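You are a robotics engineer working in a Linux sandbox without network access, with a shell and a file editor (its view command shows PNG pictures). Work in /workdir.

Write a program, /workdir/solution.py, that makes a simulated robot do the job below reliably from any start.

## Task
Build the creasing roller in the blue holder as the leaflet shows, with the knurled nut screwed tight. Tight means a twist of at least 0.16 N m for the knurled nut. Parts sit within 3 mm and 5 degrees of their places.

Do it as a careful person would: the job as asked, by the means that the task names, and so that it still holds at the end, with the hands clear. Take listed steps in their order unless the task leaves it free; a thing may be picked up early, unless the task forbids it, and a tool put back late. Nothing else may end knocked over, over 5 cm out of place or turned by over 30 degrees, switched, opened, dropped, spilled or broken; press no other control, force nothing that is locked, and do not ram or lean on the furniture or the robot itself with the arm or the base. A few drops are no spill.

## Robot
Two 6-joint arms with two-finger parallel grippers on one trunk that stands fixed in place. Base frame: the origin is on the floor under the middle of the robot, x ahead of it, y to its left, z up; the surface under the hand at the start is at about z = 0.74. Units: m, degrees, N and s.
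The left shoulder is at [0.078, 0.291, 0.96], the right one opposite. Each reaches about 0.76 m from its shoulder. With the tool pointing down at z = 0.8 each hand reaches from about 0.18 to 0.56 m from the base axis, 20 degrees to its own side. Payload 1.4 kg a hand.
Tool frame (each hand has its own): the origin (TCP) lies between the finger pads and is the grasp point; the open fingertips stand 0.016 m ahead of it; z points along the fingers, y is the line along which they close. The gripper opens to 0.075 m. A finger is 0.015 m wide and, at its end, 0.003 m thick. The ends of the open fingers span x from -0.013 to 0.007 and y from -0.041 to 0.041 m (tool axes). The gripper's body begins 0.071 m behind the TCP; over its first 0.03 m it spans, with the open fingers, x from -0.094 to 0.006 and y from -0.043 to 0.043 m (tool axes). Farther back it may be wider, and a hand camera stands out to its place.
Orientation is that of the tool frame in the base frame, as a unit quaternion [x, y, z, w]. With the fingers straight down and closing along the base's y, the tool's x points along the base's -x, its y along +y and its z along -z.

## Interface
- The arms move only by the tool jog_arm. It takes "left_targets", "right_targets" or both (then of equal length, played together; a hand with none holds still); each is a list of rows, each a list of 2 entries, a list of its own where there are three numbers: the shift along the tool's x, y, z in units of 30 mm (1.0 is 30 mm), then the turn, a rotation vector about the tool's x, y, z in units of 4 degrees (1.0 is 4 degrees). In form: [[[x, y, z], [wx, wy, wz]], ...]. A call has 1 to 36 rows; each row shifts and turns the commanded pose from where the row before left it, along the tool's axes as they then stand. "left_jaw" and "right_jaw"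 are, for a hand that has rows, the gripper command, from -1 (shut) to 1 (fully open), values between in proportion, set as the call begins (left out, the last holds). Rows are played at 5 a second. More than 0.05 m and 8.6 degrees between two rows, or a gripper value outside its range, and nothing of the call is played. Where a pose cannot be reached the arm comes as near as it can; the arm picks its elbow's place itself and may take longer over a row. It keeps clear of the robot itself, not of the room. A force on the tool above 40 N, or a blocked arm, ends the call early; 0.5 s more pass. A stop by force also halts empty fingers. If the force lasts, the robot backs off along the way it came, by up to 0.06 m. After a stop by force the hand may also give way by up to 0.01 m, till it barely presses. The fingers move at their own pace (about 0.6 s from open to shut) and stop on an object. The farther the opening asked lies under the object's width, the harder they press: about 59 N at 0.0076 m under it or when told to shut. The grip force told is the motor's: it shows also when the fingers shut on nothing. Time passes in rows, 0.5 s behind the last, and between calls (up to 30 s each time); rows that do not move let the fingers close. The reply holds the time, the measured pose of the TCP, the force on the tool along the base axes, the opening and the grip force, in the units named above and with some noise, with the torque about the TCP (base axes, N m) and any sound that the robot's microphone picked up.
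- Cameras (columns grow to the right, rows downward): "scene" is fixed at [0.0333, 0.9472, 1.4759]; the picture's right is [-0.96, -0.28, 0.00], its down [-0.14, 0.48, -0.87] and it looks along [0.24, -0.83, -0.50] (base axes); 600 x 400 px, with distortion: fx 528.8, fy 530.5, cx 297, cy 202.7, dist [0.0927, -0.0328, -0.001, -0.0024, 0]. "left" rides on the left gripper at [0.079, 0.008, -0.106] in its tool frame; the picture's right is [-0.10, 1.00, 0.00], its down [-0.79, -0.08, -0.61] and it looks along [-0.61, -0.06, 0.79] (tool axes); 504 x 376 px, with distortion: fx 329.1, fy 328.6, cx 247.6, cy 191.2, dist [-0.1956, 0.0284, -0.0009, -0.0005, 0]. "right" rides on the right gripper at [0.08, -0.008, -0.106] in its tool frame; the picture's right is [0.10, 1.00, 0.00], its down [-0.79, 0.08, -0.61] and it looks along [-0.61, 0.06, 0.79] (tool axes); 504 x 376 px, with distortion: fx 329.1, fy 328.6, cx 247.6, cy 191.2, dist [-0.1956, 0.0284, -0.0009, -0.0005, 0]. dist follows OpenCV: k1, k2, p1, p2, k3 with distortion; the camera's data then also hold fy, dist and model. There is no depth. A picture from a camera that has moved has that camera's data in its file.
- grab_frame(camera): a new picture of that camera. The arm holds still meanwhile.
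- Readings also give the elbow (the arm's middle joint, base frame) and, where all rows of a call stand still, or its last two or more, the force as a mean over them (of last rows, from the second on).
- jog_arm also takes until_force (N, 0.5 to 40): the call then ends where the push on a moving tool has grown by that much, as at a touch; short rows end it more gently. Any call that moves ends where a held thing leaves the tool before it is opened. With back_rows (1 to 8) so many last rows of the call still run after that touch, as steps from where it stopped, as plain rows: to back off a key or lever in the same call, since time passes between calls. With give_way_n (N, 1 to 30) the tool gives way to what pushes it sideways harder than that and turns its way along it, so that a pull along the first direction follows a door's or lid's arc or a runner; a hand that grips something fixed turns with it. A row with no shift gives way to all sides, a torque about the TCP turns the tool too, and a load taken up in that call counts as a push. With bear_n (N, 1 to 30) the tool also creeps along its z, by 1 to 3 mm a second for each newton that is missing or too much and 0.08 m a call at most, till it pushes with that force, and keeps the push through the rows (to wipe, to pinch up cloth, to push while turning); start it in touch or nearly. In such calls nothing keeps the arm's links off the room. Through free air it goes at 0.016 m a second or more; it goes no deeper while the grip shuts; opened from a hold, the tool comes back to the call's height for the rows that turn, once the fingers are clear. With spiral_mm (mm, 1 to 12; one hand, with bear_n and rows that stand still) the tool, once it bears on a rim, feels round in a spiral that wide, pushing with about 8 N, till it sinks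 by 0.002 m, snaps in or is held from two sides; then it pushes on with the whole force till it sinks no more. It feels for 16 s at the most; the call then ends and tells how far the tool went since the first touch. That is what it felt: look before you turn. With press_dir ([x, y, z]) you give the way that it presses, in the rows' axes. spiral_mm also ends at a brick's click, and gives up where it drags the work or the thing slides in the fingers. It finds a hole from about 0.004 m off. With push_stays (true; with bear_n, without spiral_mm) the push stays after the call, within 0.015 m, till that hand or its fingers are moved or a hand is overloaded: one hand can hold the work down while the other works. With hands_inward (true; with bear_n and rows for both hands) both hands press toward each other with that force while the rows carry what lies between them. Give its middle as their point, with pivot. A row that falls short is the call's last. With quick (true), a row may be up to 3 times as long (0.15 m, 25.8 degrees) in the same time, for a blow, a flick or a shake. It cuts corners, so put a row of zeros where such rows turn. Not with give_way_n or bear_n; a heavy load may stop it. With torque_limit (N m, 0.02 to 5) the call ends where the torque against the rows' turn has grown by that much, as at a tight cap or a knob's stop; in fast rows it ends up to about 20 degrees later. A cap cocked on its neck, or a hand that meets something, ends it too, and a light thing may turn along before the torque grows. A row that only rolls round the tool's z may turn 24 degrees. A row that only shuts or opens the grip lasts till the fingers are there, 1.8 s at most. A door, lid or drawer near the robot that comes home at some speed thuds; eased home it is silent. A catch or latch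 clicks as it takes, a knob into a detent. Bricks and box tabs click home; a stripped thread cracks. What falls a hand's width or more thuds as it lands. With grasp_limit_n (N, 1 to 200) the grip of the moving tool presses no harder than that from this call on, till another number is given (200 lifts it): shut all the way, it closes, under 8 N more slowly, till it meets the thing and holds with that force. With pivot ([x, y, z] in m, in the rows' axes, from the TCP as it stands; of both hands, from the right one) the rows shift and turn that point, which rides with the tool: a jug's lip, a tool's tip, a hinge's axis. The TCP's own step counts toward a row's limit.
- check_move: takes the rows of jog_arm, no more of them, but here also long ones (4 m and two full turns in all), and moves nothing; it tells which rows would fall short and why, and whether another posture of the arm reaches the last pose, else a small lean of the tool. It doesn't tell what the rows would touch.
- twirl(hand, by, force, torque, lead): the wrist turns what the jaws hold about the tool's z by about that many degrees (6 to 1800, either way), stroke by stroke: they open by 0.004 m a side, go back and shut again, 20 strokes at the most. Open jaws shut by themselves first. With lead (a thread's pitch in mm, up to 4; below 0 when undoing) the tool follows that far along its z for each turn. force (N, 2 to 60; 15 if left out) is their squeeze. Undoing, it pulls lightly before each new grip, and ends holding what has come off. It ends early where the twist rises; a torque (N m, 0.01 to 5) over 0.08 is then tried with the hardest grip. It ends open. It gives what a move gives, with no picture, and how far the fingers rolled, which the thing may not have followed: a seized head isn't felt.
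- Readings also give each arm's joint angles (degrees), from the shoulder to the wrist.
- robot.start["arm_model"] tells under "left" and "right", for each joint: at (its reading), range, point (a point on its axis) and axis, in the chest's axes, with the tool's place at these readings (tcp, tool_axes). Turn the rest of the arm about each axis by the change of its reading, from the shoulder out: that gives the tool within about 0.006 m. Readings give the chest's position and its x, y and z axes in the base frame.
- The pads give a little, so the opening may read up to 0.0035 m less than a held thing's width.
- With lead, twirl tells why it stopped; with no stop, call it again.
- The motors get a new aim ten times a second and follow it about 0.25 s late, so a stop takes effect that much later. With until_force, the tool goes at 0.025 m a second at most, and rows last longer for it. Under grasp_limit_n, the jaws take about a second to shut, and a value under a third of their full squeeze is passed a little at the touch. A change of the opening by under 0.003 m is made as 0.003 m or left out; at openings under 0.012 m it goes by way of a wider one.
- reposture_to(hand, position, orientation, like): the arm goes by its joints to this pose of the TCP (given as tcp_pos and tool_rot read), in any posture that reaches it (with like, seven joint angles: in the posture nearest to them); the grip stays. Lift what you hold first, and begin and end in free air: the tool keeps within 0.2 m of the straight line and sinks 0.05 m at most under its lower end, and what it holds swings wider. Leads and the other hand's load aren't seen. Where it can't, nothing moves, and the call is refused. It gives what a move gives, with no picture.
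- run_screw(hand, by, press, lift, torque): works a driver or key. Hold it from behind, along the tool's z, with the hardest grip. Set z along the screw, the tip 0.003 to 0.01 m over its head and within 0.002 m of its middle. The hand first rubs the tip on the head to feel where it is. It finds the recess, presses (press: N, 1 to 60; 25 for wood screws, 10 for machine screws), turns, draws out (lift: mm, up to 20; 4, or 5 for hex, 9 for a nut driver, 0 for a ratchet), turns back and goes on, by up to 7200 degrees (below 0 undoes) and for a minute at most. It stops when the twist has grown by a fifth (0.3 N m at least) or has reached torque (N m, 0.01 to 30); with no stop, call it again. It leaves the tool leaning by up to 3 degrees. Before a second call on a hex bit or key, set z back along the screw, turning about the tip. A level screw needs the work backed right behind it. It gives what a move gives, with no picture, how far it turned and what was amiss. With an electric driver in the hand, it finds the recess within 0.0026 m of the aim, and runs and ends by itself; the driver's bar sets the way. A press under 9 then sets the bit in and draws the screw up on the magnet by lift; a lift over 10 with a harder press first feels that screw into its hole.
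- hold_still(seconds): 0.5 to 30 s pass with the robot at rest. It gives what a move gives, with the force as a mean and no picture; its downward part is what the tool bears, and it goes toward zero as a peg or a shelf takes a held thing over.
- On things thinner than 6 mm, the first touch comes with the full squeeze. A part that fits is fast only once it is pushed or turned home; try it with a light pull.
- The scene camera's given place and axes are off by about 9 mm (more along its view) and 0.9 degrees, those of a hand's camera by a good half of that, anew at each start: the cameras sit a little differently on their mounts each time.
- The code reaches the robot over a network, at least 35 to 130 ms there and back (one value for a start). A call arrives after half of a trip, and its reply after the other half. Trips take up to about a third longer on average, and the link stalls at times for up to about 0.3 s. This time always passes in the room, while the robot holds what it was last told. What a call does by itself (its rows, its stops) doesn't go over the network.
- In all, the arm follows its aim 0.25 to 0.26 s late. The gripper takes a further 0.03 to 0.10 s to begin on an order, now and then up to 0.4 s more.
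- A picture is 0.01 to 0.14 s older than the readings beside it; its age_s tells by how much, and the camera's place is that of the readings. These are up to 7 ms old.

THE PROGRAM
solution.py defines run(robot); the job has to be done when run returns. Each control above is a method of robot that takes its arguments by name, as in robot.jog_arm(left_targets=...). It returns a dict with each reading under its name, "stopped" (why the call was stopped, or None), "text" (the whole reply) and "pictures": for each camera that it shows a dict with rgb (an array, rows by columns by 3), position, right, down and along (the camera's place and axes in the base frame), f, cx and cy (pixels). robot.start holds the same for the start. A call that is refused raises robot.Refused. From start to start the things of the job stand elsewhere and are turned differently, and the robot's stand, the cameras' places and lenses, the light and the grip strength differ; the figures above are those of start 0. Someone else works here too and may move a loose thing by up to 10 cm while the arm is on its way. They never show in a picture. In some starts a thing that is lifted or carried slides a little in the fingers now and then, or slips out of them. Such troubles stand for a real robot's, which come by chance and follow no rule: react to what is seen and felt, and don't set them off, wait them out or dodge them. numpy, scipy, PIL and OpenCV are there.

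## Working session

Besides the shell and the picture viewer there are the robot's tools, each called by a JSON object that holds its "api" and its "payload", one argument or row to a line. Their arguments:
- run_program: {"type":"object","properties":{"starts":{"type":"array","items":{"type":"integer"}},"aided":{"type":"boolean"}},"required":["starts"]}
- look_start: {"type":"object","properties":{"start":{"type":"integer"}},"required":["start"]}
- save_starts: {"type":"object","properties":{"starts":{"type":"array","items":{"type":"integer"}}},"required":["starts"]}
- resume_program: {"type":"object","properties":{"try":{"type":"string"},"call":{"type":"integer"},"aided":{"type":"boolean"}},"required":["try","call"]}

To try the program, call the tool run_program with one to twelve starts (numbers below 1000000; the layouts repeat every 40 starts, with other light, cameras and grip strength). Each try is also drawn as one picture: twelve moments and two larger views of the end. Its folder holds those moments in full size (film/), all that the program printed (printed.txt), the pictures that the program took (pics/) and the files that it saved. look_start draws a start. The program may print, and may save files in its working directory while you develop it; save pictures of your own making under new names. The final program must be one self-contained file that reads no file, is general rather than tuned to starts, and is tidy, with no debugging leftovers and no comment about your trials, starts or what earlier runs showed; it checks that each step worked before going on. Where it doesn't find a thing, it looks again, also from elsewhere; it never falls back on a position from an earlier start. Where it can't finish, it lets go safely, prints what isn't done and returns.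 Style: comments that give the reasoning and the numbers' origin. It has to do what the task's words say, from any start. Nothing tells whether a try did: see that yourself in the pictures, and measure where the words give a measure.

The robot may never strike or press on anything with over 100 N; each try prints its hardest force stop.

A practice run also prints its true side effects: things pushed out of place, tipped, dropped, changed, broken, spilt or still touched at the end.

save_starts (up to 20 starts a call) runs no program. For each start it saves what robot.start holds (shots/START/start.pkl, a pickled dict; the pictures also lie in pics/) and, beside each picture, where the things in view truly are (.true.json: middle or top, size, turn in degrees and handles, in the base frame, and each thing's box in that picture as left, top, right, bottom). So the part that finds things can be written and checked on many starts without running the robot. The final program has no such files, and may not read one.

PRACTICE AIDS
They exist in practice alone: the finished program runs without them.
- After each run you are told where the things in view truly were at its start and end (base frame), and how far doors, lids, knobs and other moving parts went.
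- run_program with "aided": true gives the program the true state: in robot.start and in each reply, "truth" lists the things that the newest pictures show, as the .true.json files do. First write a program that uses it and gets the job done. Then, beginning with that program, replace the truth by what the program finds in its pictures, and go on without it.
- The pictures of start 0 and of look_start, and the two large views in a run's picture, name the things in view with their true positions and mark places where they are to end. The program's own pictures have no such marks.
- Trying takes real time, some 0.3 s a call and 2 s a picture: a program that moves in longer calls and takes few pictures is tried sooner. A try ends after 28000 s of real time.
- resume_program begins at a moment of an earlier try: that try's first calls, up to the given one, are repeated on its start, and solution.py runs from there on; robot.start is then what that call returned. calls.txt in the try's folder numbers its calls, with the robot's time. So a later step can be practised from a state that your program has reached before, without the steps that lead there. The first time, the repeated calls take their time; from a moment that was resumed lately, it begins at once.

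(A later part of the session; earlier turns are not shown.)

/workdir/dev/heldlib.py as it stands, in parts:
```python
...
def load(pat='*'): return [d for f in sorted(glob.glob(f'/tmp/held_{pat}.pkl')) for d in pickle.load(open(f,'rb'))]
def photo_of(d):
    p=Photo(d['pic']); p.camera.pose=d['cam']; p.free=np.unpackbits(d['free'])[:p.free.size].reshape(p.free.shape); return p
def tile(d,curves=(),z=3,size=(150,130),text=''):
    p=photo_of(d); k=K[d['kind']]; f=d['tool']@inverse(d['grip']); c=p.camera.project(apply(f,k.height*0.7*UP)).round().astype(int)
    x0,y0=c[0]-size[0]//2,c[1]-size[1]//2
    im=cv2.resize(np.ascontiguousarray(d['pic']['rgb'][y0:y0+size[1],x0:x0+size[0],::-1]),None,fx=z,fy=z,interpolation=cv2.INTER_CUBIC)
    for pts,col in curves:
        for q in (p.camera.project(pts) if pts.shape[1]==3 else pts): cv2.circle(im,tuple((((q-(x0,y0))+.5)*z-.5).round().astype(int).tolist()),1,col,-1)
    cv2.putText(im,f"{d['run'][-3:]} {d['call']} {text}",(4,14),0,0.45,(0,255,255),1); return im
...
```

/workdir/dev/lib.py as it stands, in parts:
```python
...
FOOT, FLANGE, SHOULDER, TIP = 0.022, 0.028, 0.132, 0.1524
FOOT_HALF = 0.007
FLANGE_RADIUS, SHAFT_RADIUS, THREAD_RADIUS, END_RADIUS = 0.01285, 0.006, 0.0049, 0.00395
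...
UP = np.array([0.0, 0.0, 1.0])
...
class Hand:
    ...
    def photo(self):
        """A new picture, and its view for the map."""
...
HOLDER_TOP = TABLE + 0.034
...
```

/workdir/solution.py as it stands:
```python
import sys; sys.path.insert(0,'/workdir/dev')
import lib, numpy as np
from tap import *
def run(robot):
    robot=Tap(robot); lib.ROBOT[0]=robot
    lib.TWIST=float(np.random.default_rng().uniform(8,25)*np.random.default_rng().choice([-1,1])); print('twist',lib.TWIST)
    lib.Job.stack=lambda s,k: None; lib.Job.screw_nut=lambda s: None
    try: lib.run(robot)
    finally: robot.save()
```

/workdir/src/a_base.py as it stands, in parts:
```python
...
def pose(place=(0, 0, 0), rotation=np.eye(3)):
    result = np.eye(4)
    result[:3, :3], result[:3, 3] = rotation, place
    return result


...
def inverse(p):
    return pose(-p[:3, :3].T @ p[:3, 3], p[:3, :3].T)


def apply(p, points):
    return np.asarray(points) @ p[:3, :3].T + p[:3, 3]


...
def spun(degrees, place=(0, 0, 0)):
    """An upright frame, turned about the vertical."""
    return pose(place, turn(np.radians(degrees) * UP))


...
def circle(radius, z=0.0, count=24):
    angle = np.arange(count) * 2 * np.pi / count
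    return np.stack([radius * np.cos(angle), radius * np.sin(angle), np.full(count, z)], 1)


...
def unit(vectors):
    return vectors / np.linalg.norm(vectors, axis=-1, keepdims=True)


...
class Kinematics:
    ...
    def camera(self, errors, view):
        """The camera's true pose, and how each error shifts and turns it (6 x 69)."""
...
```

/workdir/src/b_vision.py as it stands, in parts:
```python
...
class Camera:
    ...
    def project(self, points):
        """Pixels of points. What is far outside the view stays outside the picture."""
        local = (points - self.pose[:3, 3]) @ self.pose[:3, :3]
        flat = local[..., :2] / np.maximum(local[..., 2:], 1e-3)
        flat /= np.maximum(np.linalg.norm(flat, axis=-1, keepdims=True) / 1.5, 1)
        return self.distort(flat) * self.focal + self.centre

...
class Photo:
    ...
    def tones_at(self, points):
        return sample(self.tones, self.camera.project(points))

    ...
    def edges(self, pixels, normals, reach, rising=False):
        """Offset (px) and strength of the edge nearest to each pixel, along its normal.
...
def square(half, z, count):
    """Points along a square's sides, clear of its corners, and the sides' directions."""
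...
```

```bash
cd /workdir; cp dev/main.py solution.py; cat dev/main.py; cat dev/t_spset.py; cat dev/heldlib.py; ls /tmp/*.pkl /tmp/*.py; cat /tmp/tt5.py
```

```text
import sys; sys.path.insert(0,'/workdir/dev')
import lib
from tap import *
def run(robot):
    robot=Tap(robot); lib.ROBOT[0]=robot
    try: lib.run(robot)
    finally: robot.save()
"""Replays the spindle stage of runs, dumps each Held.measure call -> /tmp/sp_RUN.pkl"""
import sys,pickle,copy; sys.path.insert(0,'/workdir/dev')
import lib; from lib import *
from tap import *
lib.note=lambda *w: None; lib.mark_step=lambda *a: None
orig=Held.measure
for run in sys.argv[1:]:
    r=Replay(run); lib.ROBOT[0]=r; out=[]; lib.TWIST=([float(l.split()[1]) for l in open(f"/workdir/runs/{run}/printed.txt") if l.startswith("twist")]+[0])[0]
    n=[int(l.split()[0]) for l in open(f'/workdir/runs/{run}/notes.txt') if 'checkpoint 0' in l][0]
    r.log=r.all[:n+1]; j=restore(r,run,0)
    def spy(self,photo,tool,standing):
        v=j.chart.views[-1]
        d=dict(run=run,call=len(r.log)-1,kind=self.kind.name,grip=self.grip.copy(),tool=tool.copy(),standing=standing,hand=v.name,
               pic=list(r.log[-1][2]['pictures'].values())[0],cam=photo.camera.pose.copy(),free=np.packbits(photo.free),truth=lib.truth(None,self.kind.name),width=self.width,
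               holder=j.chart.place(j.holder).copy())
        ok=orig(self,photo,tool,standing); d.update(ok=ok,last=self.last,after=self.grip.copy()); out.append(d); return ok
    Held.measure=spy
    try: j.mount_spindle()
    except (End,Trouble) as e: pass
    pickle.dump(out,open(f'/tmp/held_sp{run}.pkl','wb')); print(run,len(out),len(r.log),end='; ',flush=True)
import sys,pickle,glob; sys.path.insert(0,'/workdir/dev')
import lib; from lib import *
np.set_printoptions(precision=2,suppress=True,linewidth=190)
K={k.name:k for k in STACK+(NUT,SPINDLE)}
def load(pat='*'): return [d for f in sorted(glob.glob(f'/tmp/held_{pat}.pkl')) for d in pickle.load(open(f,'rb'))]
def photo_of(d):
    p=Photo(d['pic']); p.camera.pose=d['cam']; p.free=np.unpackbits(d['free'])[:p.free.size].reshape(p.free.shape); return p
def tile(d,curves=(),z=3,size=(150,130),text=''):
    p=photo_of(d); k=K[d['kind']]; f=d['tool']@inverse(d['grip']); c=p.camera.project(apply(f,k.height*0.7*UP)).round().astype(int)
    x0,y0=c[0]-size[0]//2,c[1]-size[1]//2
    im=cv2.resize(np.ascontiguousarray(d['pic']['rgb'][y0:y0+size[1],x0:x0+size[0],::-1]),None,fx=z,fy=z,interpolation=cv2.INTER_CUBIC)
    for pts,col in curves:
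        for q in (p.camera.project(pts) if pts.shape[1]==3 else pts): cv2.circle(im,tuple((((q-(x0,y0))+.5)*z-.5).round().astype(int).tolist()),1,col,-1)
    cv2.putText(im,f"{d['run'][-3:]} {d['call']} {text}",(4,14),0,0.45,(0,255,255),1); return im
def sheet(tiles,c=4,out='/workdir/v/a.png'):
    while len(tiles)%c: tiles.append(np.zeros_like(tiles[0]))
    cv2.imwrite(out,np.vstack([np.hstack(tiles[i:i+c]) for i in range(0,len(tiles),c)]))
/tmp/F_102.pkl
/tmp/F_103.pkl
/tmp/F_104.pkl
/tmp/F_106.pkl
/tmp/F_109.pkl
/tmp/F_111.pkl
/tmp/F_113.pkl
/tmp/F_115.pkl
/tmp/aim.pkl
/tmp/b1.py
/tmp/d1.py
/tmp/d2.py
/tmp/e1.py
/tmp/e2.py
/tmp/e3.py
/tmp/e4.py
/tmp/e5.py
/tmp/e6.py
/tmp/f2.py
/tmp/f3.py
/tmp/f4.py
/tmp/f5.py
/tmp/f6.py
/tmp/f7.py
/tmp/fric.pkl
/tmp/held_031_start202.pkl
/tmp/held_031_start203.pkl
/tmp/held_031_start204.pkl
/tmp/held_031_start205.pkl
/tmp/held_031_start206.pkl
/tmp/held_031_start207.pkl
/tmp/held_031_start208.pkl
/tmp/held_031_start209.pkl
/tmp/held_031_start210.pkl
/tmp/held_031_start211.pkl
/tmp/held_031_start212.pkl
/tmp/held_031_start213.pkl
/tmp/held_032_start214.pkl
/tmp/held_032_start215.pkl
/tmp/held_032_start216.pkl
/tmp/held_032_start217.pkl
/tmp/held_032_start218.pkl
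/tmp/held_032_start219.pkl
/tmp/held_032_start220.pkl
/tmp/held_032_start221.pkl
/tmp/held_032_start222.pkl
/tmp/held_032_start223.pkl
/tmp/held_032_start224.pkl
/tmp/held_032_start225.pkl
/tmp/held_sp034_start237.pkl
/tmp/held_sp034_start238.pkl
/tmp/held_sp034_start239.pkl
/tmp/held_sp034_start240.pkl
/tmp/held_sp034_start241.pkl
/tmp/held_sp034_start242.pkl
/tmp/held_sp034_start243.pkl
/tmp/held_sp034_start244.pkl
/tmp/held_sp034_start245.pkl
/tmp/held_sp034_start246.pkl
/tmp/held_sp034_start256.pkl
/tmp/held_sp034_start260.pkl
/tmp/held_sp041_start1008.pkl
/tmp/held_sp041_start1018.pkl
/tmp/held_sp041_start1040.pkl
/tmp/held_sp041_start1041.pkl
/tmp/held_sp041_start1091.pkl
/tmp/held_sp041_start1094.pkl
/tmp/held_sp041_start1096.pkl
/tmp/held_sp041_start1097.pkl
/tmp/held_sp041_start1103.pkl
/tmp/held_sp041_start1110.pkl
/tmp/held_sp041_start241.pkl
/tmp/held_sp041_start242.pkl
/tmp/held_sp044_start1018.pkl
/tmp/held_sp044_start1041.pkl
/tmp/held_sp044_start1097.pkl
/tmp/held_sp044_start1110.pkl
/tmp/held_sp044_start219.pkl
/tmp/held_sp044_start221.pkl
/tmp/held_sp044_start242.pkl
/tmp/held_sp044_start256.pkl
/tmp/held_sp046_start1018.pkl
/tmp/held_sp046_start1041.pkl
/tmp/held_sp046_start1103.pkl
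/tmp/held_sp046_start241.pkl
/tmp/held_sp046_start242.pkl
/tmp/held_sp046_start260.pkl
/tmp/lib032.py
/tmp/pa.pkl
/tmp/pb.pkl
/tmp/r1.py
/tmp/rows.pkl
/tmp/s1.py
/tmp/s2.py
/tmp/s3.py
/tmp/s4.py
/tmp/s5.py
/tmp/sl.py
/tmp/starts.pkl
/tmp/t.py
/tmp/t1.py
/tmp/t10.py
/tmp/t11.py
/tmp/t12.py
/tmp/t13.py
/tmp/t14.py
/tmp/t15.py
/tmp/t2.py
/tmp/t3.py
/tmp/t4.py
/tmp/t5.py
/tmp/t6.py
/tmp/t7.py
/tmp/t8.py
/tmp/t9.py
/tmp/tf.py
/tmp/tt.py
/tmp/tt2.py
/tmp/tt3.py
/tmp/tt4.py
/tmp/tt5.py
import sys; sys.path.insert(0,'/workdir/dev'); sys.path.insert(0,'/tmp')
from heldlib import *
D=load('sp046*'); tiles=[]; last=None
for d in D:
    k=0 if d['run']!=last else k+1; last=d['run']
    if k not in (2,3,4,5,6): continue
    p=photo_of(d); frame=d['tool']@inverse(d['after'])
    c=p.camera.project(apply(frame,0.012*UP)).round().astype(int); x0,y0=c[0]-30,max(c[1]-25,0)
    im=d['pic']['rgb'][y0:y0+45,x0:x0+60,::-1].astype(float); im=np.clip(im*110/np.median(im.max(2)),0,255).astype(np.uint8)
    im=cv2.resize(im,None,fx=4,fy=4,interpolation=cv2.INTER_CUBIC)
    cv2.putText(im,d['run'][-4:]+' %d row %d'%(d['call'],c[1]),(4,14),0,0.45,(0,255,255),1)
    tiles.append(im)
sheet(tiles,5)
```

```bash
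cd /workdir; ls runs | tail -40; cat dev/tap.py; cat dev/pics.py; cat dev/scan.sh; cat /tmp/sl.py
```

```text
034_start238
034_start239
034_start240
034_start241
034_start242
034_start243
034_start244
034_start245
034_start246
034_start256
034_start260
041_start1008
041_start1018
041_start1040
041_start1041
041_start1091
041_start1094
041_start1096
041_start1097
041_start1103
041_start1110
041_start241
041_start242
042_start1110
043_start1110
044_start1018
044_start1041
044_start1097
044_start1110
044_start219
044_start221
044_start242
044_start256
045_start1110
046_start1018
046_start1041
046_start1103
046_start241
046_start242
046_start260
import pickle, sys, os, traceback
import numpy as np
np.set_printoptions(precision=2,suppress=True,linewidth=170)
class Tap:
    """Logs all calls so that a run can be replayed offline."""
    def __init__(s,robot): s._r=robot; s.start=robot.start; s.Refused=robot.Refused; s.log=[('start',{},robot.start)]; s.truth=robot.start.get('truth')
    def __getattr__(s,n):
        f=getattr(s._r,n)
        def call(**k):
            r=f(**k); s.log.append((n,k,r))
            if r.get('truth'): s.truth=r['truth']
            return r
        return call
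    def save(s): pickle.dump(s.log,open('log.pkl','wb'))
class End(BaseException): pass
class Replay:
    class Refused(Exception): pass
    def __init__(s,run,upto=10**9): s.all=pickle.load(open(f'/workdir/runs/{run}/log.pkl','rb')); s.start=s.all[0][2]; s.log=s.all[:1]; s.upto=min(upto,len(s.all)-1); s.truth=s.start.get('truth')
    def __getattr__(s,n):
        def call(**k):
            i=len(s.log)
            if i>s.upto or s.all[i][0]!=n: raise End(i,n)
            s.log.append(s.all[i]); r=s.all[i][2]
            if r.get('truth'): s.truth=r['truth']
            return r
        return call
    def save(s): pass
class Hybrid(Tap):
    """Answers the first calls from an earlier run's log, then goes on with the real robot."""
    def __init__(s,robot,run,upto):
        s.old=pickle.load(open(f'/workdir/runs/{run}/log.pkl','rb'))[:upto+1]; s._r=robot; s.Refused=robot.Refused; s.start=s.old[0][2]; s.log=s.old[:1]; s.truth=s.start.get('truth')
    def skip(s): s.log=list(s.old)
    def __getattr__(s,n):
        def call(**k):
            i=len(s.log)
            if i<len(s.old):
                assert s.old[i][0]==n,(i,n); k,r=s.old[i][1:]
            else: r=getattr(s._r,n)(**k)
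            s.log.append((n,k,r))
            if r.get('truth'): s.truth=r['truth']
            return r
        return call
def tr(robot,name): return [(x['centre'],x['tilt'],x.get('yaw')) for x in robot.truth or [] if x['name']==name]
def checkpoint(J,robot,tag):
    J.robot=None
    for h in J.hands: h.robot=None
    pickle.dump(J,open(f'job_{tag}.pkl','wb')); print('checkpoint',tag,len(robot.log)-1)
    J.robot=robot
    for h in J.hands: h.robot=robot
def restore(robot,run,tag):
    J=pickle.load(open(f'/workdir/runs/{run}/job_{tag}.pkl','rb')); J.robot=robot
    for h in J.hands: h.robot=robot
    import lib
    K={k.name:k for k in lib.STACK+(lib.NUT,lib.HOLDER,lib.BLOCK)}
    for m in J.chart.marks: m.kind=K[m.kind.name]
    return J
def extra(r): return [l for l in r['text'].split('\n') if not l.startswith(('left','right','chest','clock','truth'))]
"""pics.py RUN:CALL ... -> /workdir/v/a.png ; optional crop=x0,y0,x1,y1 zoom=n cols=n"""
import sys,pickle,numpy as np,cv2
opts=dict(a.split('=') for a in sys.argv[1:] if '=' in a); cache={}; tiles=[]; run=None
for a in sys.argv[1:]:
    if '=' in a: continue
    if ':' in a: run,a=a.split(':')
    if run not in cache: cache[run]=pickle.load(open(f'/workdir/runs/{run}/log.pkl','rb'))
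    i=int(a)
    while cache[run][i][0]!='grab_frame': i-=1
    im=np.ascontiguousarray(list(cache[run][i][2]['pictures'].values())[0]['rgb'][...,::-1])
    if 'crop' in opts: x0,y0,x1,y1=map(int,opts['crop'].split(',')); im=im[y0:y1,x0:x1]
    z=float(opts.get('zoom',1)); im=cv2.resize(im,None,fx=z,fy=z,interpolation=cv2.INTER_CUBIC)
    cv2.putText(im,f'{run} {i}',(4,14),0,0.5,(0,255,255),1); tiles.append(im)
c=int(opts.get('cols',3)); c=min(c,len(tiles))
while len(tiles)%c: tiles.append(np.zeros_like(tiles[0]))
cv2.imwrite(opts.get('out','/workdir/v/a.png'),np.vstack([np.hstack(tiles[i:i+c]) for i in range(0,len(tiles),c)]))
#!/bin/bash
# scan.sh RUNPREFIX
cd /workdir/runs
for k in "on the tip" stray "not there" hunting slipped felt "tip False"; do grep -H "$k" $1*/notes.txt | sed 's/\/notes.txt//' | cut -c1-110; done
grep -H "stopped" $1*/notes.txt | grep -v "torque grew" | cut -c1-150
python - $1 <<'P'
import sys,re,glob
for f in sorted(glob.glob(sys.argv[1]+'*/notes.txt')):
    for l in open(f):
        m=re.match(r'(\d+)\s+held \[([^\]]*)\] ([0-9.]+)',l)
        if m:
            v=list(map(float,m.group(2).split()))
            if abs(v[2])>0.3 or float(m.group(3))<0.7: print(f[:-10],l[:190].rstrip())
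        m=re.match(r'\d+\s+sits [a-z ]+([0-9.]+)',l)
        if m and float(m.group(1))<0.9: print(f[:-10],l[:100].rstrip())
        m=re.match(r'\d+\s+down \[([^\]]*)\]',l)
        if m and max(map(float,m.group(1).split()))>2: print(f[:-10],l[:100].rstrip())
        if re.match(r'\d+ [a-z ]+ (left|right) .*\[',l): print(f[:-10],l[:100].rstrip())
P
import pickle,glob,re,sys,numpy as np
np.set_printoptions(precision=3,suppress=True,linewidth=170)
for f in sorted(glob.glob('/workdir/runs/*/notes.txt')):
    if len(sys.argv)>1 and not any(a in f for a in sys.argv[1:]): continue
    ev=[l for l in open(f) if 'slipped' in l]
    if not ev: continue
    try: L=pickle.load(open(f.replace('notes.txt','log.pkl'),'rb'))
    except Exception as e: continue
    for l in ev:
        i=int(l.split()[0])
        if i>=len(L): continue
        n,k,r=L[i]; h='left' if 'left_targets' in k else 'right'
        j=i
        while j>0 and not (L[j][1].get(h+'_jaw',1)<0.99 and L[j][2].get(h+'_gripper_force',0)>8): j-=1
        g=L[j][2]
        print(f.split('/')[3],i,l.split('the ')[1].split(' slipped')[0],h,'since grasp: calls',i-j,'t %.1f'%(r['clock']-g['clock']),'rise %.3f'%(r[h+'_tcp_pos'][2]-g[h+'_tcp_pos'][2]),'move %.3f'%np.linalg.norm(np.subtract(r[h+'_tcp_pos'],g[h+'_tcp_pos'])[:2]),'F',g[h+'_gripper_force'],(r['stopped'] or '')[:30], 'thud' in r['text'])
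```

```bash
cd /tmp; python tt5.py; cat tt4.py; cat /workdir/runs/046_start1041/notes.txt | cut -c1-200 | head -70
```

```text
import sys; sys.path.insert(0,'/workdir/dev'); sys.path.insert(0,'/tmp')
from heldlib import *
import time
HALF=0.007
def find_foot(photo, frame, dbg=False):
    """The yaw (degrees) of the spindle's square foot in its frame, or None."""
    eye = apply(inverse(frame), photo.camera.pose[:3, 3])
    toward = unit(eye * (1, 1, 0))
    end, along = square(HALF, 0.001, 8)
    corners = circle(1.35 * HALF, count=4) @ turn(np.pi / 4 * UP).T
    model = np.vstack([end, *(corners + z * UP for z in np.linspace(0.003, 0.012, 6))])
    fits = []
    for yaw in np.radians(np.arange(0, 90, 7.5)):
        r=turn(yaw*UP)
        points, across = model @ r.T, corners @ r.T @ np.cross(UP, toward)
        shown = np.r_[np.cross(along @ r.T, UP) @ toward > 0.3, np.tile(abs(across) > abs(across).mean() - 1e-9, 6)]
        under = points + (eye - points) * ((FOOT - points[:, 2:]) / (eye[2] - points[:, 2:]))
        shown &= np.linalg.norm(under[:, :2], axis=1) > FLANGE_RADIUS + 0.001
        ways = np.vstack([along, np.outer(np.tile(np.sign(across), 6), UP)])
        def outline(v):
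            now = frame @ pose((v[1], v[2], 0), turn(v[0] * UP))
            return apply(now, model[shown]), ways[shown] @ now[:3, :3].T
        fit = photo.fit(outline, (yaw, 0, 0), (0.1, 0.0004, 0.0003), (2.5, 1.5, 1.5), rising=True)
        px=photo.camera.project(outline(fit.values)[0]); mis=((fit.pixels-px)*fit.normals).sum(1)
        strength=photo.edges(px,fit.normals,1.0,True)[1]
        fits.append((np.mean(np.exp(-0.5*(mis/0.4)**2)*(strength>1.5)), np.degrees(fit.values[0]),fit.support,np.median(strength)))
    return sorted(fits)[::-1]
if __name__=='__main__':
  D=load('sp*'); last=None; R={}
  for d in D:
    k=0 if d['run']!=last else k+1; last=d['run']
    if k==0 or not d['ok']: continue
    p=photo_of(d); frame=d['tool']@inverse(d['after'])
    true=d['truth'][0][2]-np.degrees(np.arctan2(frame[1,0],frame[0,0]))
    t=time.time(); f=np.array(find_foot(p,frame)); e=(f[:,1]-true+45)%90-45
    other=f[abs((f[:,1]-f[0,1]+45)%90-45)>6]
    R.setdefault(min(k,4),[]).append((e[0],f[0,0],other[0,0],f[0,3]))
  print(time.time()-t)
  for k,v in R.items(): print(k); print(np.array(v).T)
30 checkpoint 0 None
30 spindle left 1.3 15
39   grasp 0.011 0.012 52.5
40   held [ 0.87  0.06 -1.04 -0.   -0.03] 0.85 at [402.91 170.26 746.82] [([0.402, 0.169, 0.824], 0, -86.0)]
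41   held [-0.02  0.03 -0.   -0.   -0.04] 0.875 at [402.85 170.33 746.84] [([0.402, 0.169, 0.824], 0, -86.0)]
43   stray spindle block
43   held [ 0.06 -0.11  0.   -0.    0.02] 0.725 at [397.2  171.9  788.06] [([0.398, 0.17, 0.865], 1, -86.0)]
45   held [ 0.01  0.05  0.   -0.    0.01] 0.8 at [419.77 130.01 794.51] [([0.42, 0.128, 0.872], 1, -82.0)]
47   held [ 0.01 -0.06  0.   -0.    0.02] 0.925 at [444.04  86.84 788.52] [([0.444, 0.085, 0.866], 0, -77.0)]
49   held [-0.04  0.01  0.   -0.    0.01] 0.9 at [465.    44.3  791.19] [([0.465, 0.043, 0.869], 0, -72.0)]
51   held [-0.02  0.03  0.   -0.    0.02] 0.925 at [486.89   2.61 790.21] [([0.487, 0.001, 0.868], 0, -68.0)]
55   held [ 0.03 -0.    0.   -0.    0.02] 0.95 at [485.28   1.25 775.5 ] [([0.485, 0.0, 0.853], 0, -68.0)]
61   aimed [-0.02 -0.18  4.68]
69   felt [ 3.27 -4.03 -3.41]
73   held [-0.39  0.16  0.01  0.19  0.02] 0.9 at [489.66  -1.05 772.04] [([0.489, -0.001, 0.85], 1, -68.0)]
74   held [ 0.01  0.    0.   -0.    0.02] 0.925 at [489.64  -1.09 772.09] [([0.489, -0.001, 0.85], 1, -68.0)]
76   held [ 0.02 -0.04  0.   -0.    0.03] 0.925 at [485.28   1.42 772.35] [([0.487, 0.0, 0.85], 1, -68.0)]
78   held [-0.04 -0.06  0.   -0.    0.03] 0.975 at [479.37   6.55 784.68] [([0.483, 0.003, 0.862], 3, -68.0)]
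80   held [-0.03  0.09  0.   -0.    0.01] 0.95 at [480.82 -12.56 784.36] [([0.482, -0.014, 0.862], 1, -68.0)]
80   foot (0.7, None)
80   yaw -7.971663196199543 -30.0
81   held [-0.   -0.01  0.   -0.    0.01] 0.95 at [480.88 -12.77 784.29] [([0.482, -0.014, 0.862], 1, -68.0)]
83   held [ 0.06 -0.09  0.   -0.    0.03] 0.875 at [485.36  -1.31 788.95] [([0.485, -0.001, 0.867], 0, -68.0)]
89   held [ 0.   -0.02  0.   -0.    0.03] 0.9 at [485.78   2.43 772.27] [([0.486, 0.002, 0.85], 1, -68.0)]
95   aimed [ 0.54 -0.38  2.86]
102   felt [ 6.27 -4.45 -3.05]
106   held [-0.2   0.11  0.   -0.    0.04] 0.825 at [493.1   -3.93 771.99] [([0.491, -0.003, 0.85], 1, -68.0)]
107   held [ 0.01 -0.    0.   -0.    0.04] 0.85 at [493.17  -4.01 772.01] [([0.491, -0.003, 0.85], 1, -68.0)]
109   held [ 0.   -0.03  0.   -0.    0.03] 0.875 at [485.12   1.57 772.33] [([0.486, 0.001, 0.85], 2, -68.0)]
111   held [ 0.   -0.02  0.   -0.    0.05] 0.925 at [476.55   8.04 784.94] [([0.48, 0.006, 0.863], 4, -68.0)]
113   held [-0.03  0.05  0.   -0.    0.05] 0.85 at [485.79  21.17 784.91] [([0.487, 0.02, 0.863], 2, -68.0)]
113   foot (0.7, None)
113   yaw -7.971663196199543 -30.0
114   held [-0.    0.    0.   -0.    0.05] 0.825 at [485.74  21.34 784.94] [([0.487, 0.02, 0.863], 2, -68.0)]
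116   held [ 0.05 -0.11  0.   -0.    0.05] 0.825 at [490.61   1.02 795.68] [([0.489, 0.002, 0.874], 1, -68.0)]
120   held [-0.04 -0.01  0.   -0.    0.03] 0.85 at [483.94   1.93 776.83] [([0.485, 0.001, 0.855], 1, -68.0)]
122   aimed [0.6  0.29 4.01]
129   felt [ 3.61 -3.35 -3.43]
133   held [-0.54  0.04 -0.45  0.79  0.03] 0.825 at [489.51  -2.83 772.28] [([0.489, -0.002, 0.85], 1, -62.0)]
134   held [-0.01 -0.    0.   -0.    0.03] 0.95 at [489.53  -2.84 772.27] [([0.489, -0.002, 0.85], 1, -62.0)]
136   held [ 0.01 -0.01  0.   -0.    0.04] 0.925 at [486.02  -0.59 772.61] [([0.487, -0.001, 0.85], 2, -62.0)]
138   held [-0.03 -0.    0.   -0.    0.02] 0.9 at [478.76   4.5  786.28] [([0.483, 0.002, 0.864], 4, -62.0)]
140   held [-0.    0.04  0.   -0.    0.01] 0.875 at [482.39 -14.3  785.52] [([0.484, -0.015, 0.863], 2, -62.0)]
140   foot (0.7, None)
140   yaw -7.971663196199543 -30.0
141   held [ 0.   -0.03  0.   -0.    0.02] 0.95 at [481.38 -13.36 784.1 ] [([0.483, -0.015, 0.862], 2, -62.0)]
143   held [-0.    0.01  0.   -0.    0.02] 0.9 at [484.87  -1.17 789.6 ] [([0.485, -0.002, 0.867], 1, -62.0)]
148   held [-0.   -0.02  0.   -0.    0.02] 0.875 at [487.44   1.16 777.17] [([0.487, 0.001, 0.855], 0, -62.0)]
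152   aimed [-0.56  0.28  0.66]
158   felt [ 5.99 -4.87 -2.99]
162   held [-0.12  0.06 -0.   -0.   -0.  ] 0.9 at [493.86  -3.42 772.4 ] [([0.492, -0.003, 0.85], 1, -62.0)]
163   held [ 0.02  0.01 -0.   -0.   -0.  ] 0.925 at [493.95  -3.49 772.43] [([0.492, -0.003, 0.85], 1, -62.0)]
165   held [-0.03 -0.02  0.   -0.    0.  ] 0.875 at [484.66   3.15 772.51] [([0.486, 0.002, 0.85], 2, -62.0)]
167   held [-0.   -0.02  0.   -0.    0.  ] 0.85 at [479.43   6.89 786.1 ] [([0.483, 0.004, 0.864], 4, -62.0)]
169   held [ 0.04  0.02 -0.   -0.   -0.  ] 0.825 at [486.34  19.88 784.48] [([0.487, 0.019, 0.862], 2, -61.0)]
169   foot (0.7, None)
169   yaw -7.971663196199543 -30.0
170   held [-0.   -0.01  0.   -0.    0.  ] 0.825 at [486.35  19.9  784.43] [([0.487, 0.019, 0.862], 2, -61.0)]
172   held [-0.03  0.11 -0.   -0.   -0.01] 0.925 at [490.91   1.72 797.05] [([0.49, 0.002, 0.875], 1, -61.0)]
176   held [-0.01 -0.14 -0.    0.   -0.  ] 0.875 at [484.39   2.96 776.6 ] [([0.485, 0.002, 0.854], 1, -61.0)]
179   aimed [0.01 0.37 2.02]
186   felt [ 5.35 -3.83 -3.29]
190   held [-0.13  0.02  0.    0.    0.01] 0.9 at [493.62  -3.26 772.43] [([0.492, -0.003, 0.85], 1, -61.0)]
191   held [0.01 0.   0.   0.   0.  ] 0.85 at [493.7   -3.3  772.44] [([0.492, -0.003, 0.85], 1, -61.0)]
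193   held [-0.03 -0.    0.    0.    0.  ] 0.9 at [485.81   2.37 772.5 ] [([0.487, 0.001, 0.85], 2, -61.0)]
195   held [ 0.01 -0.01  0.    0.    0.  ] 0.9 at [479.08   7.31 785.23] [([0.482, 0.004, 0.863], 4, -61.0)]
197   held [ 0.03  0.02 -0.    0.   -0.01] 0.85 at [482.54 -14.02 784.77] [([0.484, -0.015, 0.862], 2, -61.0)]
197   foot (0.7, None)
197   yaw -7.971663196199543 -30.0
198   held [-0.03  0.   -0.    0.   -0.01] 0.875 at [482.49 -14.02 784.8 ] [([0.484, -0.015, 0.862], 2, -61.0)]
```

View /workdir/v/a.png

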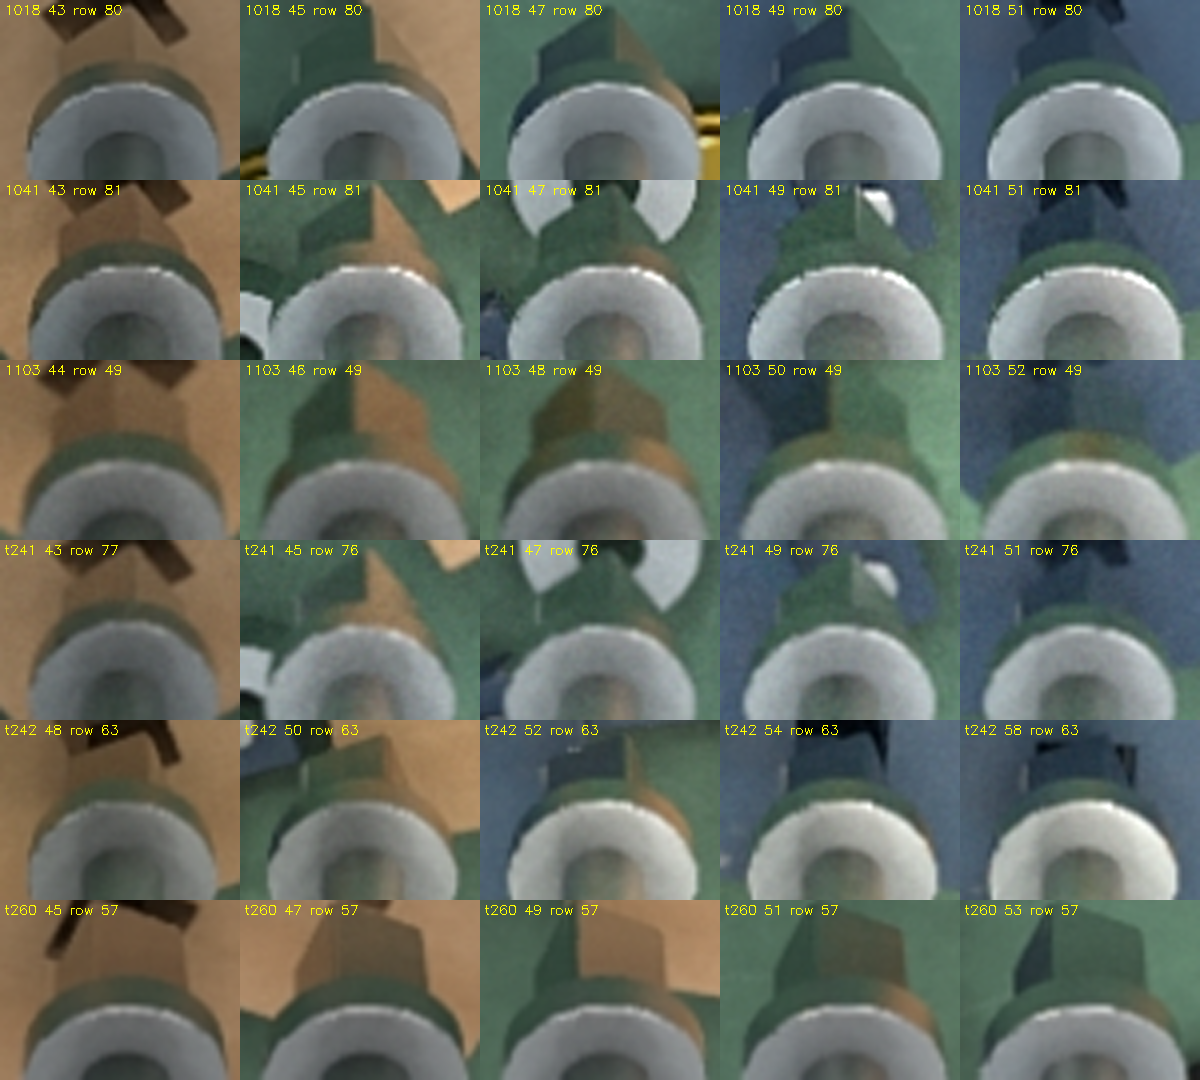

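```bash
cd /tmp; cat > tt6.py <<'E'
import sys; sys.path.insert(0,'/workdir/dev'); sys.path.insert(0,'/tmp')
from heldlib import *
import time
from collections import defaultdict
P=dict(step=0.0004,k=0.15,corner=1.38,z=0.0007)
YAWS=np.arange(0,90,1.5)
def foot_scores(photo, frame):
    """How well the foot's outline lies on edges, for each of YAWS."""
    eye = apply(inverse(frame), photo.camera.pose[:3, 3])
    toward = unit(eye * (1, 1, 0))
    end, along = square(FOOT_HALF, P['z'], 8)
    corners = apply(spun(45), circle(P['corner'] * FOOT_HALF, count=4))
    model = np.vstack([end, *(corners + z * UP for z in np.linspace(0.002, 0.012, 8))])
    scores=[]
    for yaw in YAWS:
        points = apply(spun(yaw), model)
        out = np.cross(apply(spun(yaw), along), UP)
        near = apply(spun(yaw), corners) @ toward
        on_flange = points + (eye - points) * (FOOT - points[:, 2:]) / (eye[2] - points[:, 2:])
        shown = (np.r_[out @ toward > 0.2, np.tile(near > near.min(), 8)]
                 & (np.linalg.norm(on_flange[:, :2], axis=1) > FLANGE_RADIUS + 0.001))
        across = np.vstack([out,np.tile(np.cross(UP,toward),(32,1))])[shown]*P['step']
        shifts=np.array(list(product((-0.0005,0,0.0005),(-0.0003,0,0.0003),[0])))
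        a,b=(photo.tones_at(apply(frame,points[shown]+s*across+shifts[:,None])) for s in (1,-1))
        scores.append(np.tanh(np.linalg.norm(a-b,axis=2)/P['k']).mean(1))
    return np.array(scores)
def groups():
    G=defaultdict(list)
    for d in load('sp*'): G[d['run']].append(d)
    out=[]
    for run,ds in G.items():
        L=[]
        for d in ds[1:]:
            if not d['ok']: continue
            frame=d['tool']@inverse(d['after'])
            if frame[2,3]<HOLDER_TOP+0.006: 
                if L and np.linalg.norm(frame[:2,3]-d['holder'][:2])<0.01: break
                continue
            true=d['truth'][0][2]-np.degrees(np.arctan2(frame[1,0],frame[0,0]))
            L.append((photo_of(d),frame,true,np.linalg.norm(frame[:2,3]-d['holder'][:2])))
        out.append((run,L))
    return out
if __name__=='__main__':
    G=groups()
    for run,L in G:
        if not L: continue
        t=time.time()
        S=np.array([foot_scores(p,f) for p,f,_,_ in L]); true=L[-1][2]
        single=[(YAWS[s.max(1).argmax()]-l[2]+45)%90-45 for s,l in zip(S,L)]
        s=S.mean(0).max(1); e=(YAWS-true+45)%90-45
        print(run,len(L),'pooled %.1f'%e[s.argmax()],'%.2f vs %.2f'%(s.max(),s[abs(e)>7].max()),'single',np.array(single),'dist',np.array([l[3] for l in L]),'%.2f'%(time.time()-t))
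E
python tt6.py
```

```text
034_start237 2 pooled -5.7 0.70 vs 0.70 single [-13.84  -4.2 ] dist [0.18 0.  ] 0.09
034_start238 2 pooled -4.2 0.70 vs 0.68 single [-5.73 -5.69] dist [0.15 0.  ] 0.09
034_start239 2 pooled -3.2 0.62 vs 0.62 single [-9.38 -1.67] dist [0.2 0. ] 0.10
034_start240 2 pooled -1.7 0.70 vs 0.69 single [-10.72  -3.18] dist [0.18 0.  ] 0.09
034_start241 2 pooled 1.2 0.62 vs 0.59 single [-3.06  1.21] dist [0.19 0.  ] 0.10
034_start242 2 pooled -1.9 0.73 vs 0.73 single [-7.58 -1.94] dist [0.1 0. ] 0.09
034_start243 2 pooled 6.0 0.63 vs 0.63 single [7.09 6.  ] dist [0.21 0.  ] 0.09
034_start244 2 pooled 1.3 0.71 vs 0.67 single [7.89 4.35] dist [0.2  0.01] 0.09
034_start245 2 pooled -7.6 0.64 vs 0.64 single [-7.7   1.42] dist [0.13 0.  ] 0.09
034_start246 2 pooled -7.6 0.75 vs 0.75 single [-6.96 -4.65] dist [0.16 0.  ] 0.09
034_start256 2 pooled -5.8 0.68 vs 0.67 single [-8.87 -5.82] dist [0.13 0.  ] 0.09
034_start260 1 pooled 1.8 0.71 vs 0.63 single [1.76] dist [0.01] 0.05
041_start1008 2 pooled -13.6 0.58 vs 0.58 single [-9.7  -6.14] dist [0.18 0.  ] 0.09
041_start1018 2 pooled -1.4 0.69 vs 0.66 single [-2.91 -1.4 ] dist [0.16 0.  ] 0.09
041_start1040 2 pooled 0.3 0.60 vs 0.58 single [-5.92  1.82] dist [0.18 0.  ] 0.09
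041_start1041 2 pooled -1.6 0.70 vs 0.65 single [-1.73  2.92] dist [0.2 0. ] 0.09
041_start1091 2 pooled -9.4 0.70 vs 0.70 single [-9.44  2.59] dist [0.14 0.  ] 0.09
041_start1094 2 pooled -1.6 0.65 vs 0.63 single [-14.91  -1.61] dist [0.17 0.  ] 0.09
041_start1096 2 pooled -2.6 0.72 vs 0.68 single [-4.72 -1.08] dist [0.13 0.  ] 0.09
041_start1097 1 pooled -6.8 0.73 vs 0.71 single [-6.83] dist [0.] 0.05
041_start1103 2 pooled 0.7 0.66 vs 0.62 single [-4.25  0.7 ] dist [0.18 0.  ] 0.09
041_start1110 2 pooled -6.3 0.82 vs 0.80 single [-4.98 -6.33] dist [0.19 0.  ] 0.09
041_start241 2 pooled -3.3 0.59 vs 0.58 single [-4.84  1.21] dist [0.19 0.  ] 0.10
041_start242 2 pooled -2.0 0.71 vs 0.67 single [-6.06 -3.5 ] dist [0.1 0. ] 0.09
044_start1018 1 pooled -7.7 0.71 vs 0.71 single [-7.74] dist [0.01] 0.05
044_start1097 1 pooled -1.7 0.71 vs 0.70 single [-1.68] dist [0.] 0.05
044_start1110 2 pooled 1.3 0.78 vs 0.76 single [-1.84 -6.19] dist [0.19 0.  ] 0.09
044_start219 2 pooled 1.9 0.58 vs 0.58 single [9.14 1.91] dist [0.19 0.  ] 0.09
044_start221 2 pooled -0.2 0.59 vs 0.56 single [10.44 -1.66] dist [0.18 0.  ] 0.09
044_start242 2 pooled -6.6 0.73 vs 0.72 single [-5.86 -6.59] dist [0.1 0. ] 0.09
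044_start256 2 pooled -1.1 0.69 vs 0.67 single [-4.5   0.36] dist [0.13 0.  ] 0.09
046_start1018 5 pooled -0.1 0.69 vs 0.58 single [-1.53 -2.31  0.32  2.    2.94] dist [0.16 0.12 0.08 0.04 0.  ] 0.23
046_start1041 5 pooled 0.1 0.77 vs 0.71 single [-4.73 -0.1  -1.96 -0.49  3.13] dist [0.19 0.14 0.09 0.05 0.  ] 0.23
046_start1103 5 pooled 0.6 0.73 vs 0.66 single [ 1.55  0.65 -1.37  3.11  2.08] dist [0.18 0.14 0.09 0.05 0.  ] 0.23
046_start241 5 pooled -2.2 0.66 vs 0.62 single [-1.73  1.59 -6.58 -1.69 -0.71] dist [0.19 0.14 0.09 0.05 0.  ] 0.22
046_start242 4 pooled -9.4 0.69 vs 0.69 single [-11.92  -1.94   4.15 -19.86] dist [0.1  0.07 0.03 0.  ] 0.18
046_start260 6 pooled -0.4 0.71 vs 0.61 single [ 1.93  0.49  0.1   1.41 -0.18 -1.92] dist [0.2  0.16 0.12 0.08 0.04 0.  ] 0.27
```

```bash
cd /tmp; cat > tt7.py <<'E'
import sys; sys.path.insert(0,'/workdir/dev'); sys.path.insert(0,'/tmp')
from heldlib import *
from tt6 import groups
import time
P=dict(k=6,corner=1.38,z=0.001,sig=0.4,reach=1.5,half=0.007,face=0.3,clear=0.001,top=0.012)
YAWS=np.arange(0,90,1.5)
def foot_scores(photo, frame):
    eye = apply(inverse(frame), photo.camera.pose[:3, 3])
    toward = unit(eye * (1, 1, 0))
    end, along = square(P['half'], P['z'], 8)
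    corners = apply(spun(45), circle(P['corner'] * FOOT_HALF, count=4))
    model = np.vstack([end, *(corners + z * UP for z in np.linspace(0.002, P['top'], 8))])
    ways = np.vstack([along, [UP]*32])
    scores=[]
    for yaw in YAWS:
        points = apply(spun(yaw), model)
        out = np.cross(apply(spun(yaw), along), UP)
        near = apply(spun(yaw), corners) @ toward
        on_flange = points + (eye - points) * (FOOT - points[:, 2:]) / (eye[2] - points[:, 2:])
        shown = (np.r_[out @ toward > P['face'], np.tile(near > near.min(), 8)]
                 & (np.linalg.norm(on_flange[:, :2], axis=1) > FLANGE_RADIUS + P['clear']))
        pts=apply(frame,points[shown]); al=ways[shown]@(frame@spun(yaw))[:3,:3].T
        pixels = photo.camera.project(pts)
        normals = unit((photo.camera.project(pts + 1e-5 * al) - pixels)[:, ::-1] * (-1, 1))
        off,st=photo.edges(pixels,normals,P['reach'])
        scores.append((np.exp(-0.5*(off/P['sig'])**2)*np.tanh(st/P['k'])).mean())
    return np.array(scores)
def evaluate(G,verbose=False):
    E=[];E1=[];M=[]
    for run,L in G:
        if not L: continue
        S=np.array([foot_scores(p,f) for p,f,_,_ in L]); true=L[-1][2]
        single=[(YAWS[s.argmax()]-l[2]+45)%90-45 for s,l in zip(S,L)]
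        s=S.mean(0); e=(YAWS-true+45)%90-45
        if verbose: print(run,len(L),'pooled %.1f'%e[s.argmax()],'%.2f vs %.2f'%(s.max(),s[abs(e)>7].max()),'single',np.array(single))
        E.append(e[s.argmax()]); E1+=single; M.append(s.max()/s[abs(e)>7].max())
    E=np.array(E);E1=np.array(E1)
    return 'pooled rms %.1f max %.1f | single rms %.1f >5: %.2f | last6 %s margin %.2f'%(E.std(),abs(E).max(),E1.std(),(abs(E1)>5).mean(),E[-6:],np.median(M))
if __name__=='__main__':
    G=groups(); print(evaluate(G,True))
    for key,vals in dict(k=(2,15),corner=(1.33,1.414),z=(0,0.0005,0.0015),sig=(0.3,0.6),reach=(1,2.5),half=(0.0068,0.0072),face=(0.1,0.45),clear=(0.0005,0.002)).items():
        old=P[key]
        for v in vals: P[key]=v; print(key,v,evaluate(G),flush=True)
        P[key]=old
E
python tt7.py
```

```text
034_start237 2 pooled 0.3 0.60 vs 0.43 single [-0.34 -4.2 ]
034_start238 2 pooled -2.7 0.66 vs 0.48 single [-2.73  4.81]
034_start239 2 pooled -1.7 0.56 vs 0.39 single [-1.88 -3.17]
034_start240 2 pooled -3.2 0.50 vs 0.42 single [ -3.22 -12.18]
034_start241 2 pooled -0.3 0.63 vs 0.46 single [-0.06  1.21]
034_start242 2 pooled -0.4 0.57 vs 0.42 single [-0.08 -0.44]
034_start243 2 pooled 0.0 0.55 vs 0.43 single [ 2.59 -1.5 ]
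034_start244 2 pooled 2.8 0.46 vs 0.33 single [-1.11  4.35]
034_start245 2 pooled 1.4 0.56 vs 0.31 single [-0.2   2.92]
034_start246 2 pooled -13.6 0.47 vs 0.47 single [  0.54 -13.65]
034_start256 2 pooled -4.3 0.44 vs 0.43 single [-11.87  -2.82]
034_start260 1 pooled 1.8 0.58 vs 0.31 single [1.76]
041_start1008 2 pooled -0.1 0.49 vs 0.34 single [-0.7  -0.14]
041_start1018 2 pooled -1.4 0.56 vs 0.42 single [-1.41  1.6 ]
041_start1040 2 pooled 0.3 0.61 vs 0.32 single [0.08 1.82]
041_start1041 2 pooled -4.6 0.55 vs 0.39 single [-3.23  1.42]
041_start1091 2 pooled -12.4 0.48 vs 0.48 single [-10.94   1.09]
041_start1094 2 pooled -3.1 0.48 vs 0.35 single [-2.91 -3.11]
041_start1096 2 pooled 1.9 0.66 vs 0.31 single [1.28 0.42]
041_start1097 1 pooled 2.2 0.58 vs 0.43 single [2.17]
041_start1103 2 pooled 0.7 0.58 vs 0.35 single [-1.25  2.2 ]
041_start1110 2 pooled 1.2 0.53 vs 0.47 single [ -3.48 -10.83]
041_start241 2 pooled -1.8 0.64 vs 0.48 single [-3.34 -0.29]
041_start242 2 pooled -0.5 0.42 vs 0.36 single [-0.06 -6.5 ]
044_start1018 1 pooled -12.2 0.36 vs 0.36 single [-12.24]
044_start1097 1 pooled 4.3 0.57 vs 0.52 single [4.32]
044_start1110 2 pooled -3.2 0.55 vs 0.39 single [ 1.16 -3.19]
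044_start219 2 pooled 3.4 0.51 vs 0.34 single [0.14 3.41]
044_start221 2 pooled -1.7 0.71 vs 0.42 single [-1.56 -1.66]
044_start242 2 pooled -9.6 0.44 vs 0.44 single [-1.36 -9.59]
044_start256 2 pooled -4.1 0.60 vs 0.46 single [-4.5  -4.14]
046_start1018 5 pooled -1.6 0.54 vs 0.29 single [-3.03 -0.81 -2.68  0.5  -0.06]
046_start1041 5 pooled 0.1 0.67 vs 0.39 single [-1.73 -0.1  -3.46 -0.49  1.63]
046_start1103 5 pooled -0.9 0.55 vs 0.32 single [-1.45 -0.85 -2.87  1.61  0.58]
046_start241 5 pooled -2.2 0.55 vs 0.31 single [-1.73  1.59 -2.08 -1.69 -0.71]
046_start242 4 pooled 4.1 0.46 vs 0.41 single [ -1.42   2.56 -12.35   4.14]
046_start260 6 pooled 1.1 0.58 vs 0.38 single [ 3.43 -4.01 -1.4   1.41 -0.18 -1.92]
pooled rms 4.3 max 13.6 | single rms 3.9 >5: 0.10 | last6 [-1.56  0.13 -0.92 -2.21  4.14  1.08] margin 1.37
k 2 pooled rms 4.5 max 13.6 | single rms 3.7 >5: 0.08 | last6 [-1.56  0.13  0.58 -2.21  4.14 -0.42] margin 1.36
k 15 pooled rms 3.7 max 12.4 | single rms 4.3 >5: 0.11 | last6 [-1.56  0.13 -0.92 -2.21 -0.36  1.08] margin 1.37
corner 1.33 pooled rms 3.6 max 10.9 | single rms 3.5 >5: 0.12 | last6 [ -0.06   0.13  -0.92  -2.21 -10.86  -1.92] margin 1.48
corner 1.414 pooled rms 3.2 max 13.7 | single rms 3.6 >5: 0.11 | last6 [-1.56  0.13 -0.92 -2.21  4.14 -0.42] margin 1.39
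z 0 pooled rms 7.5 max 21.4 | single rms 7.2 >5: 0.45 | last6 [ -3.06   0.13  -2.42  -2.21 -12.36   2.58] margin 1.03
z 0.0005 pooled rms 5.1 max 13.6 | single rms 4.8 >5: 0.20 | last6 [ -3.06   0.13  -2.42  -2.21 -12.36   1.08] margin 1.23
z 0.0015 pooled rms 4.1 max 13.6 | single rms 3.6 >5: 0.09 | last6 [-1.56  0.13 -0.92 -2.21 -0.36  1.08] margin 1.32
sig 0.3 pooled rms 4.1 max 13.6 | single rms 4.0 >5: 0.10 | last6 [-0.06  0.13  0.58 -2.21  4.14 -1.92] margin 1.43
sig 0.6 pooled rms 4.3 max 13.6 | single rms 4.1 >5: 0.14 | last6 [-1.56  0.13 -0.92 -0.71 -0.36  1.08] margin 1.23
reach 1 pooled rms 3.1 max 12.2 | single rms 3.0 >5: 0.05 | last6 [-1.56  0.13 -0.92 -2.21  4.14 -0.42] margin 1.41
reach 2.5 pooled rms 4.5 max 13.6 | single rms 4.5 >5: 0.16 | last6 [-1.56  0.13 -0.92 -2.21  4.14 -0.42] margin 1.38
half 0.0068 pooled rms 4.2 max 13.6 | single rms 4.4 >5: 0.15 | last6 [-1.56  0.13 -0.92 -2.21 -1.86 -0.42] margin 1.34
half 0.0072 pooled rms 4.9 max 13.6 | single rms 5.6 >5: 0.22 | last6 [-3.06  0.13 -0.92 -2.21  4.14  1.08] margin 1.24
face 0.1 pooled rms 4.1 max 13.6 | single rms 3.7 >5: 0.07 | last6 [-1.56  0.13 -0.92 -2.21  4.14  1.08] margin 1.40
face 0.45 pooled rms 4.3 max 13.6 | single rms 4.7 >5: 0.15 | last6 [-1.56  0.13 -0.92 -2.21  4.14 -1.92] margin 1.36
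clear 0.0005 pooled rms 4.2 max 13.6 | single rms 4.1 >5: 0.11 | last6 [-1.56  0.13 -0.92 -2.21  4.14 -0.42] margin 1.34
clear 0.002 pooled rms 5.9 max 31.3 | single rms 4.9 >5: 0.10 | last6 [-1.56  0.13 -0.92 -2.21 -0.36  1.08] margin 1.36
```

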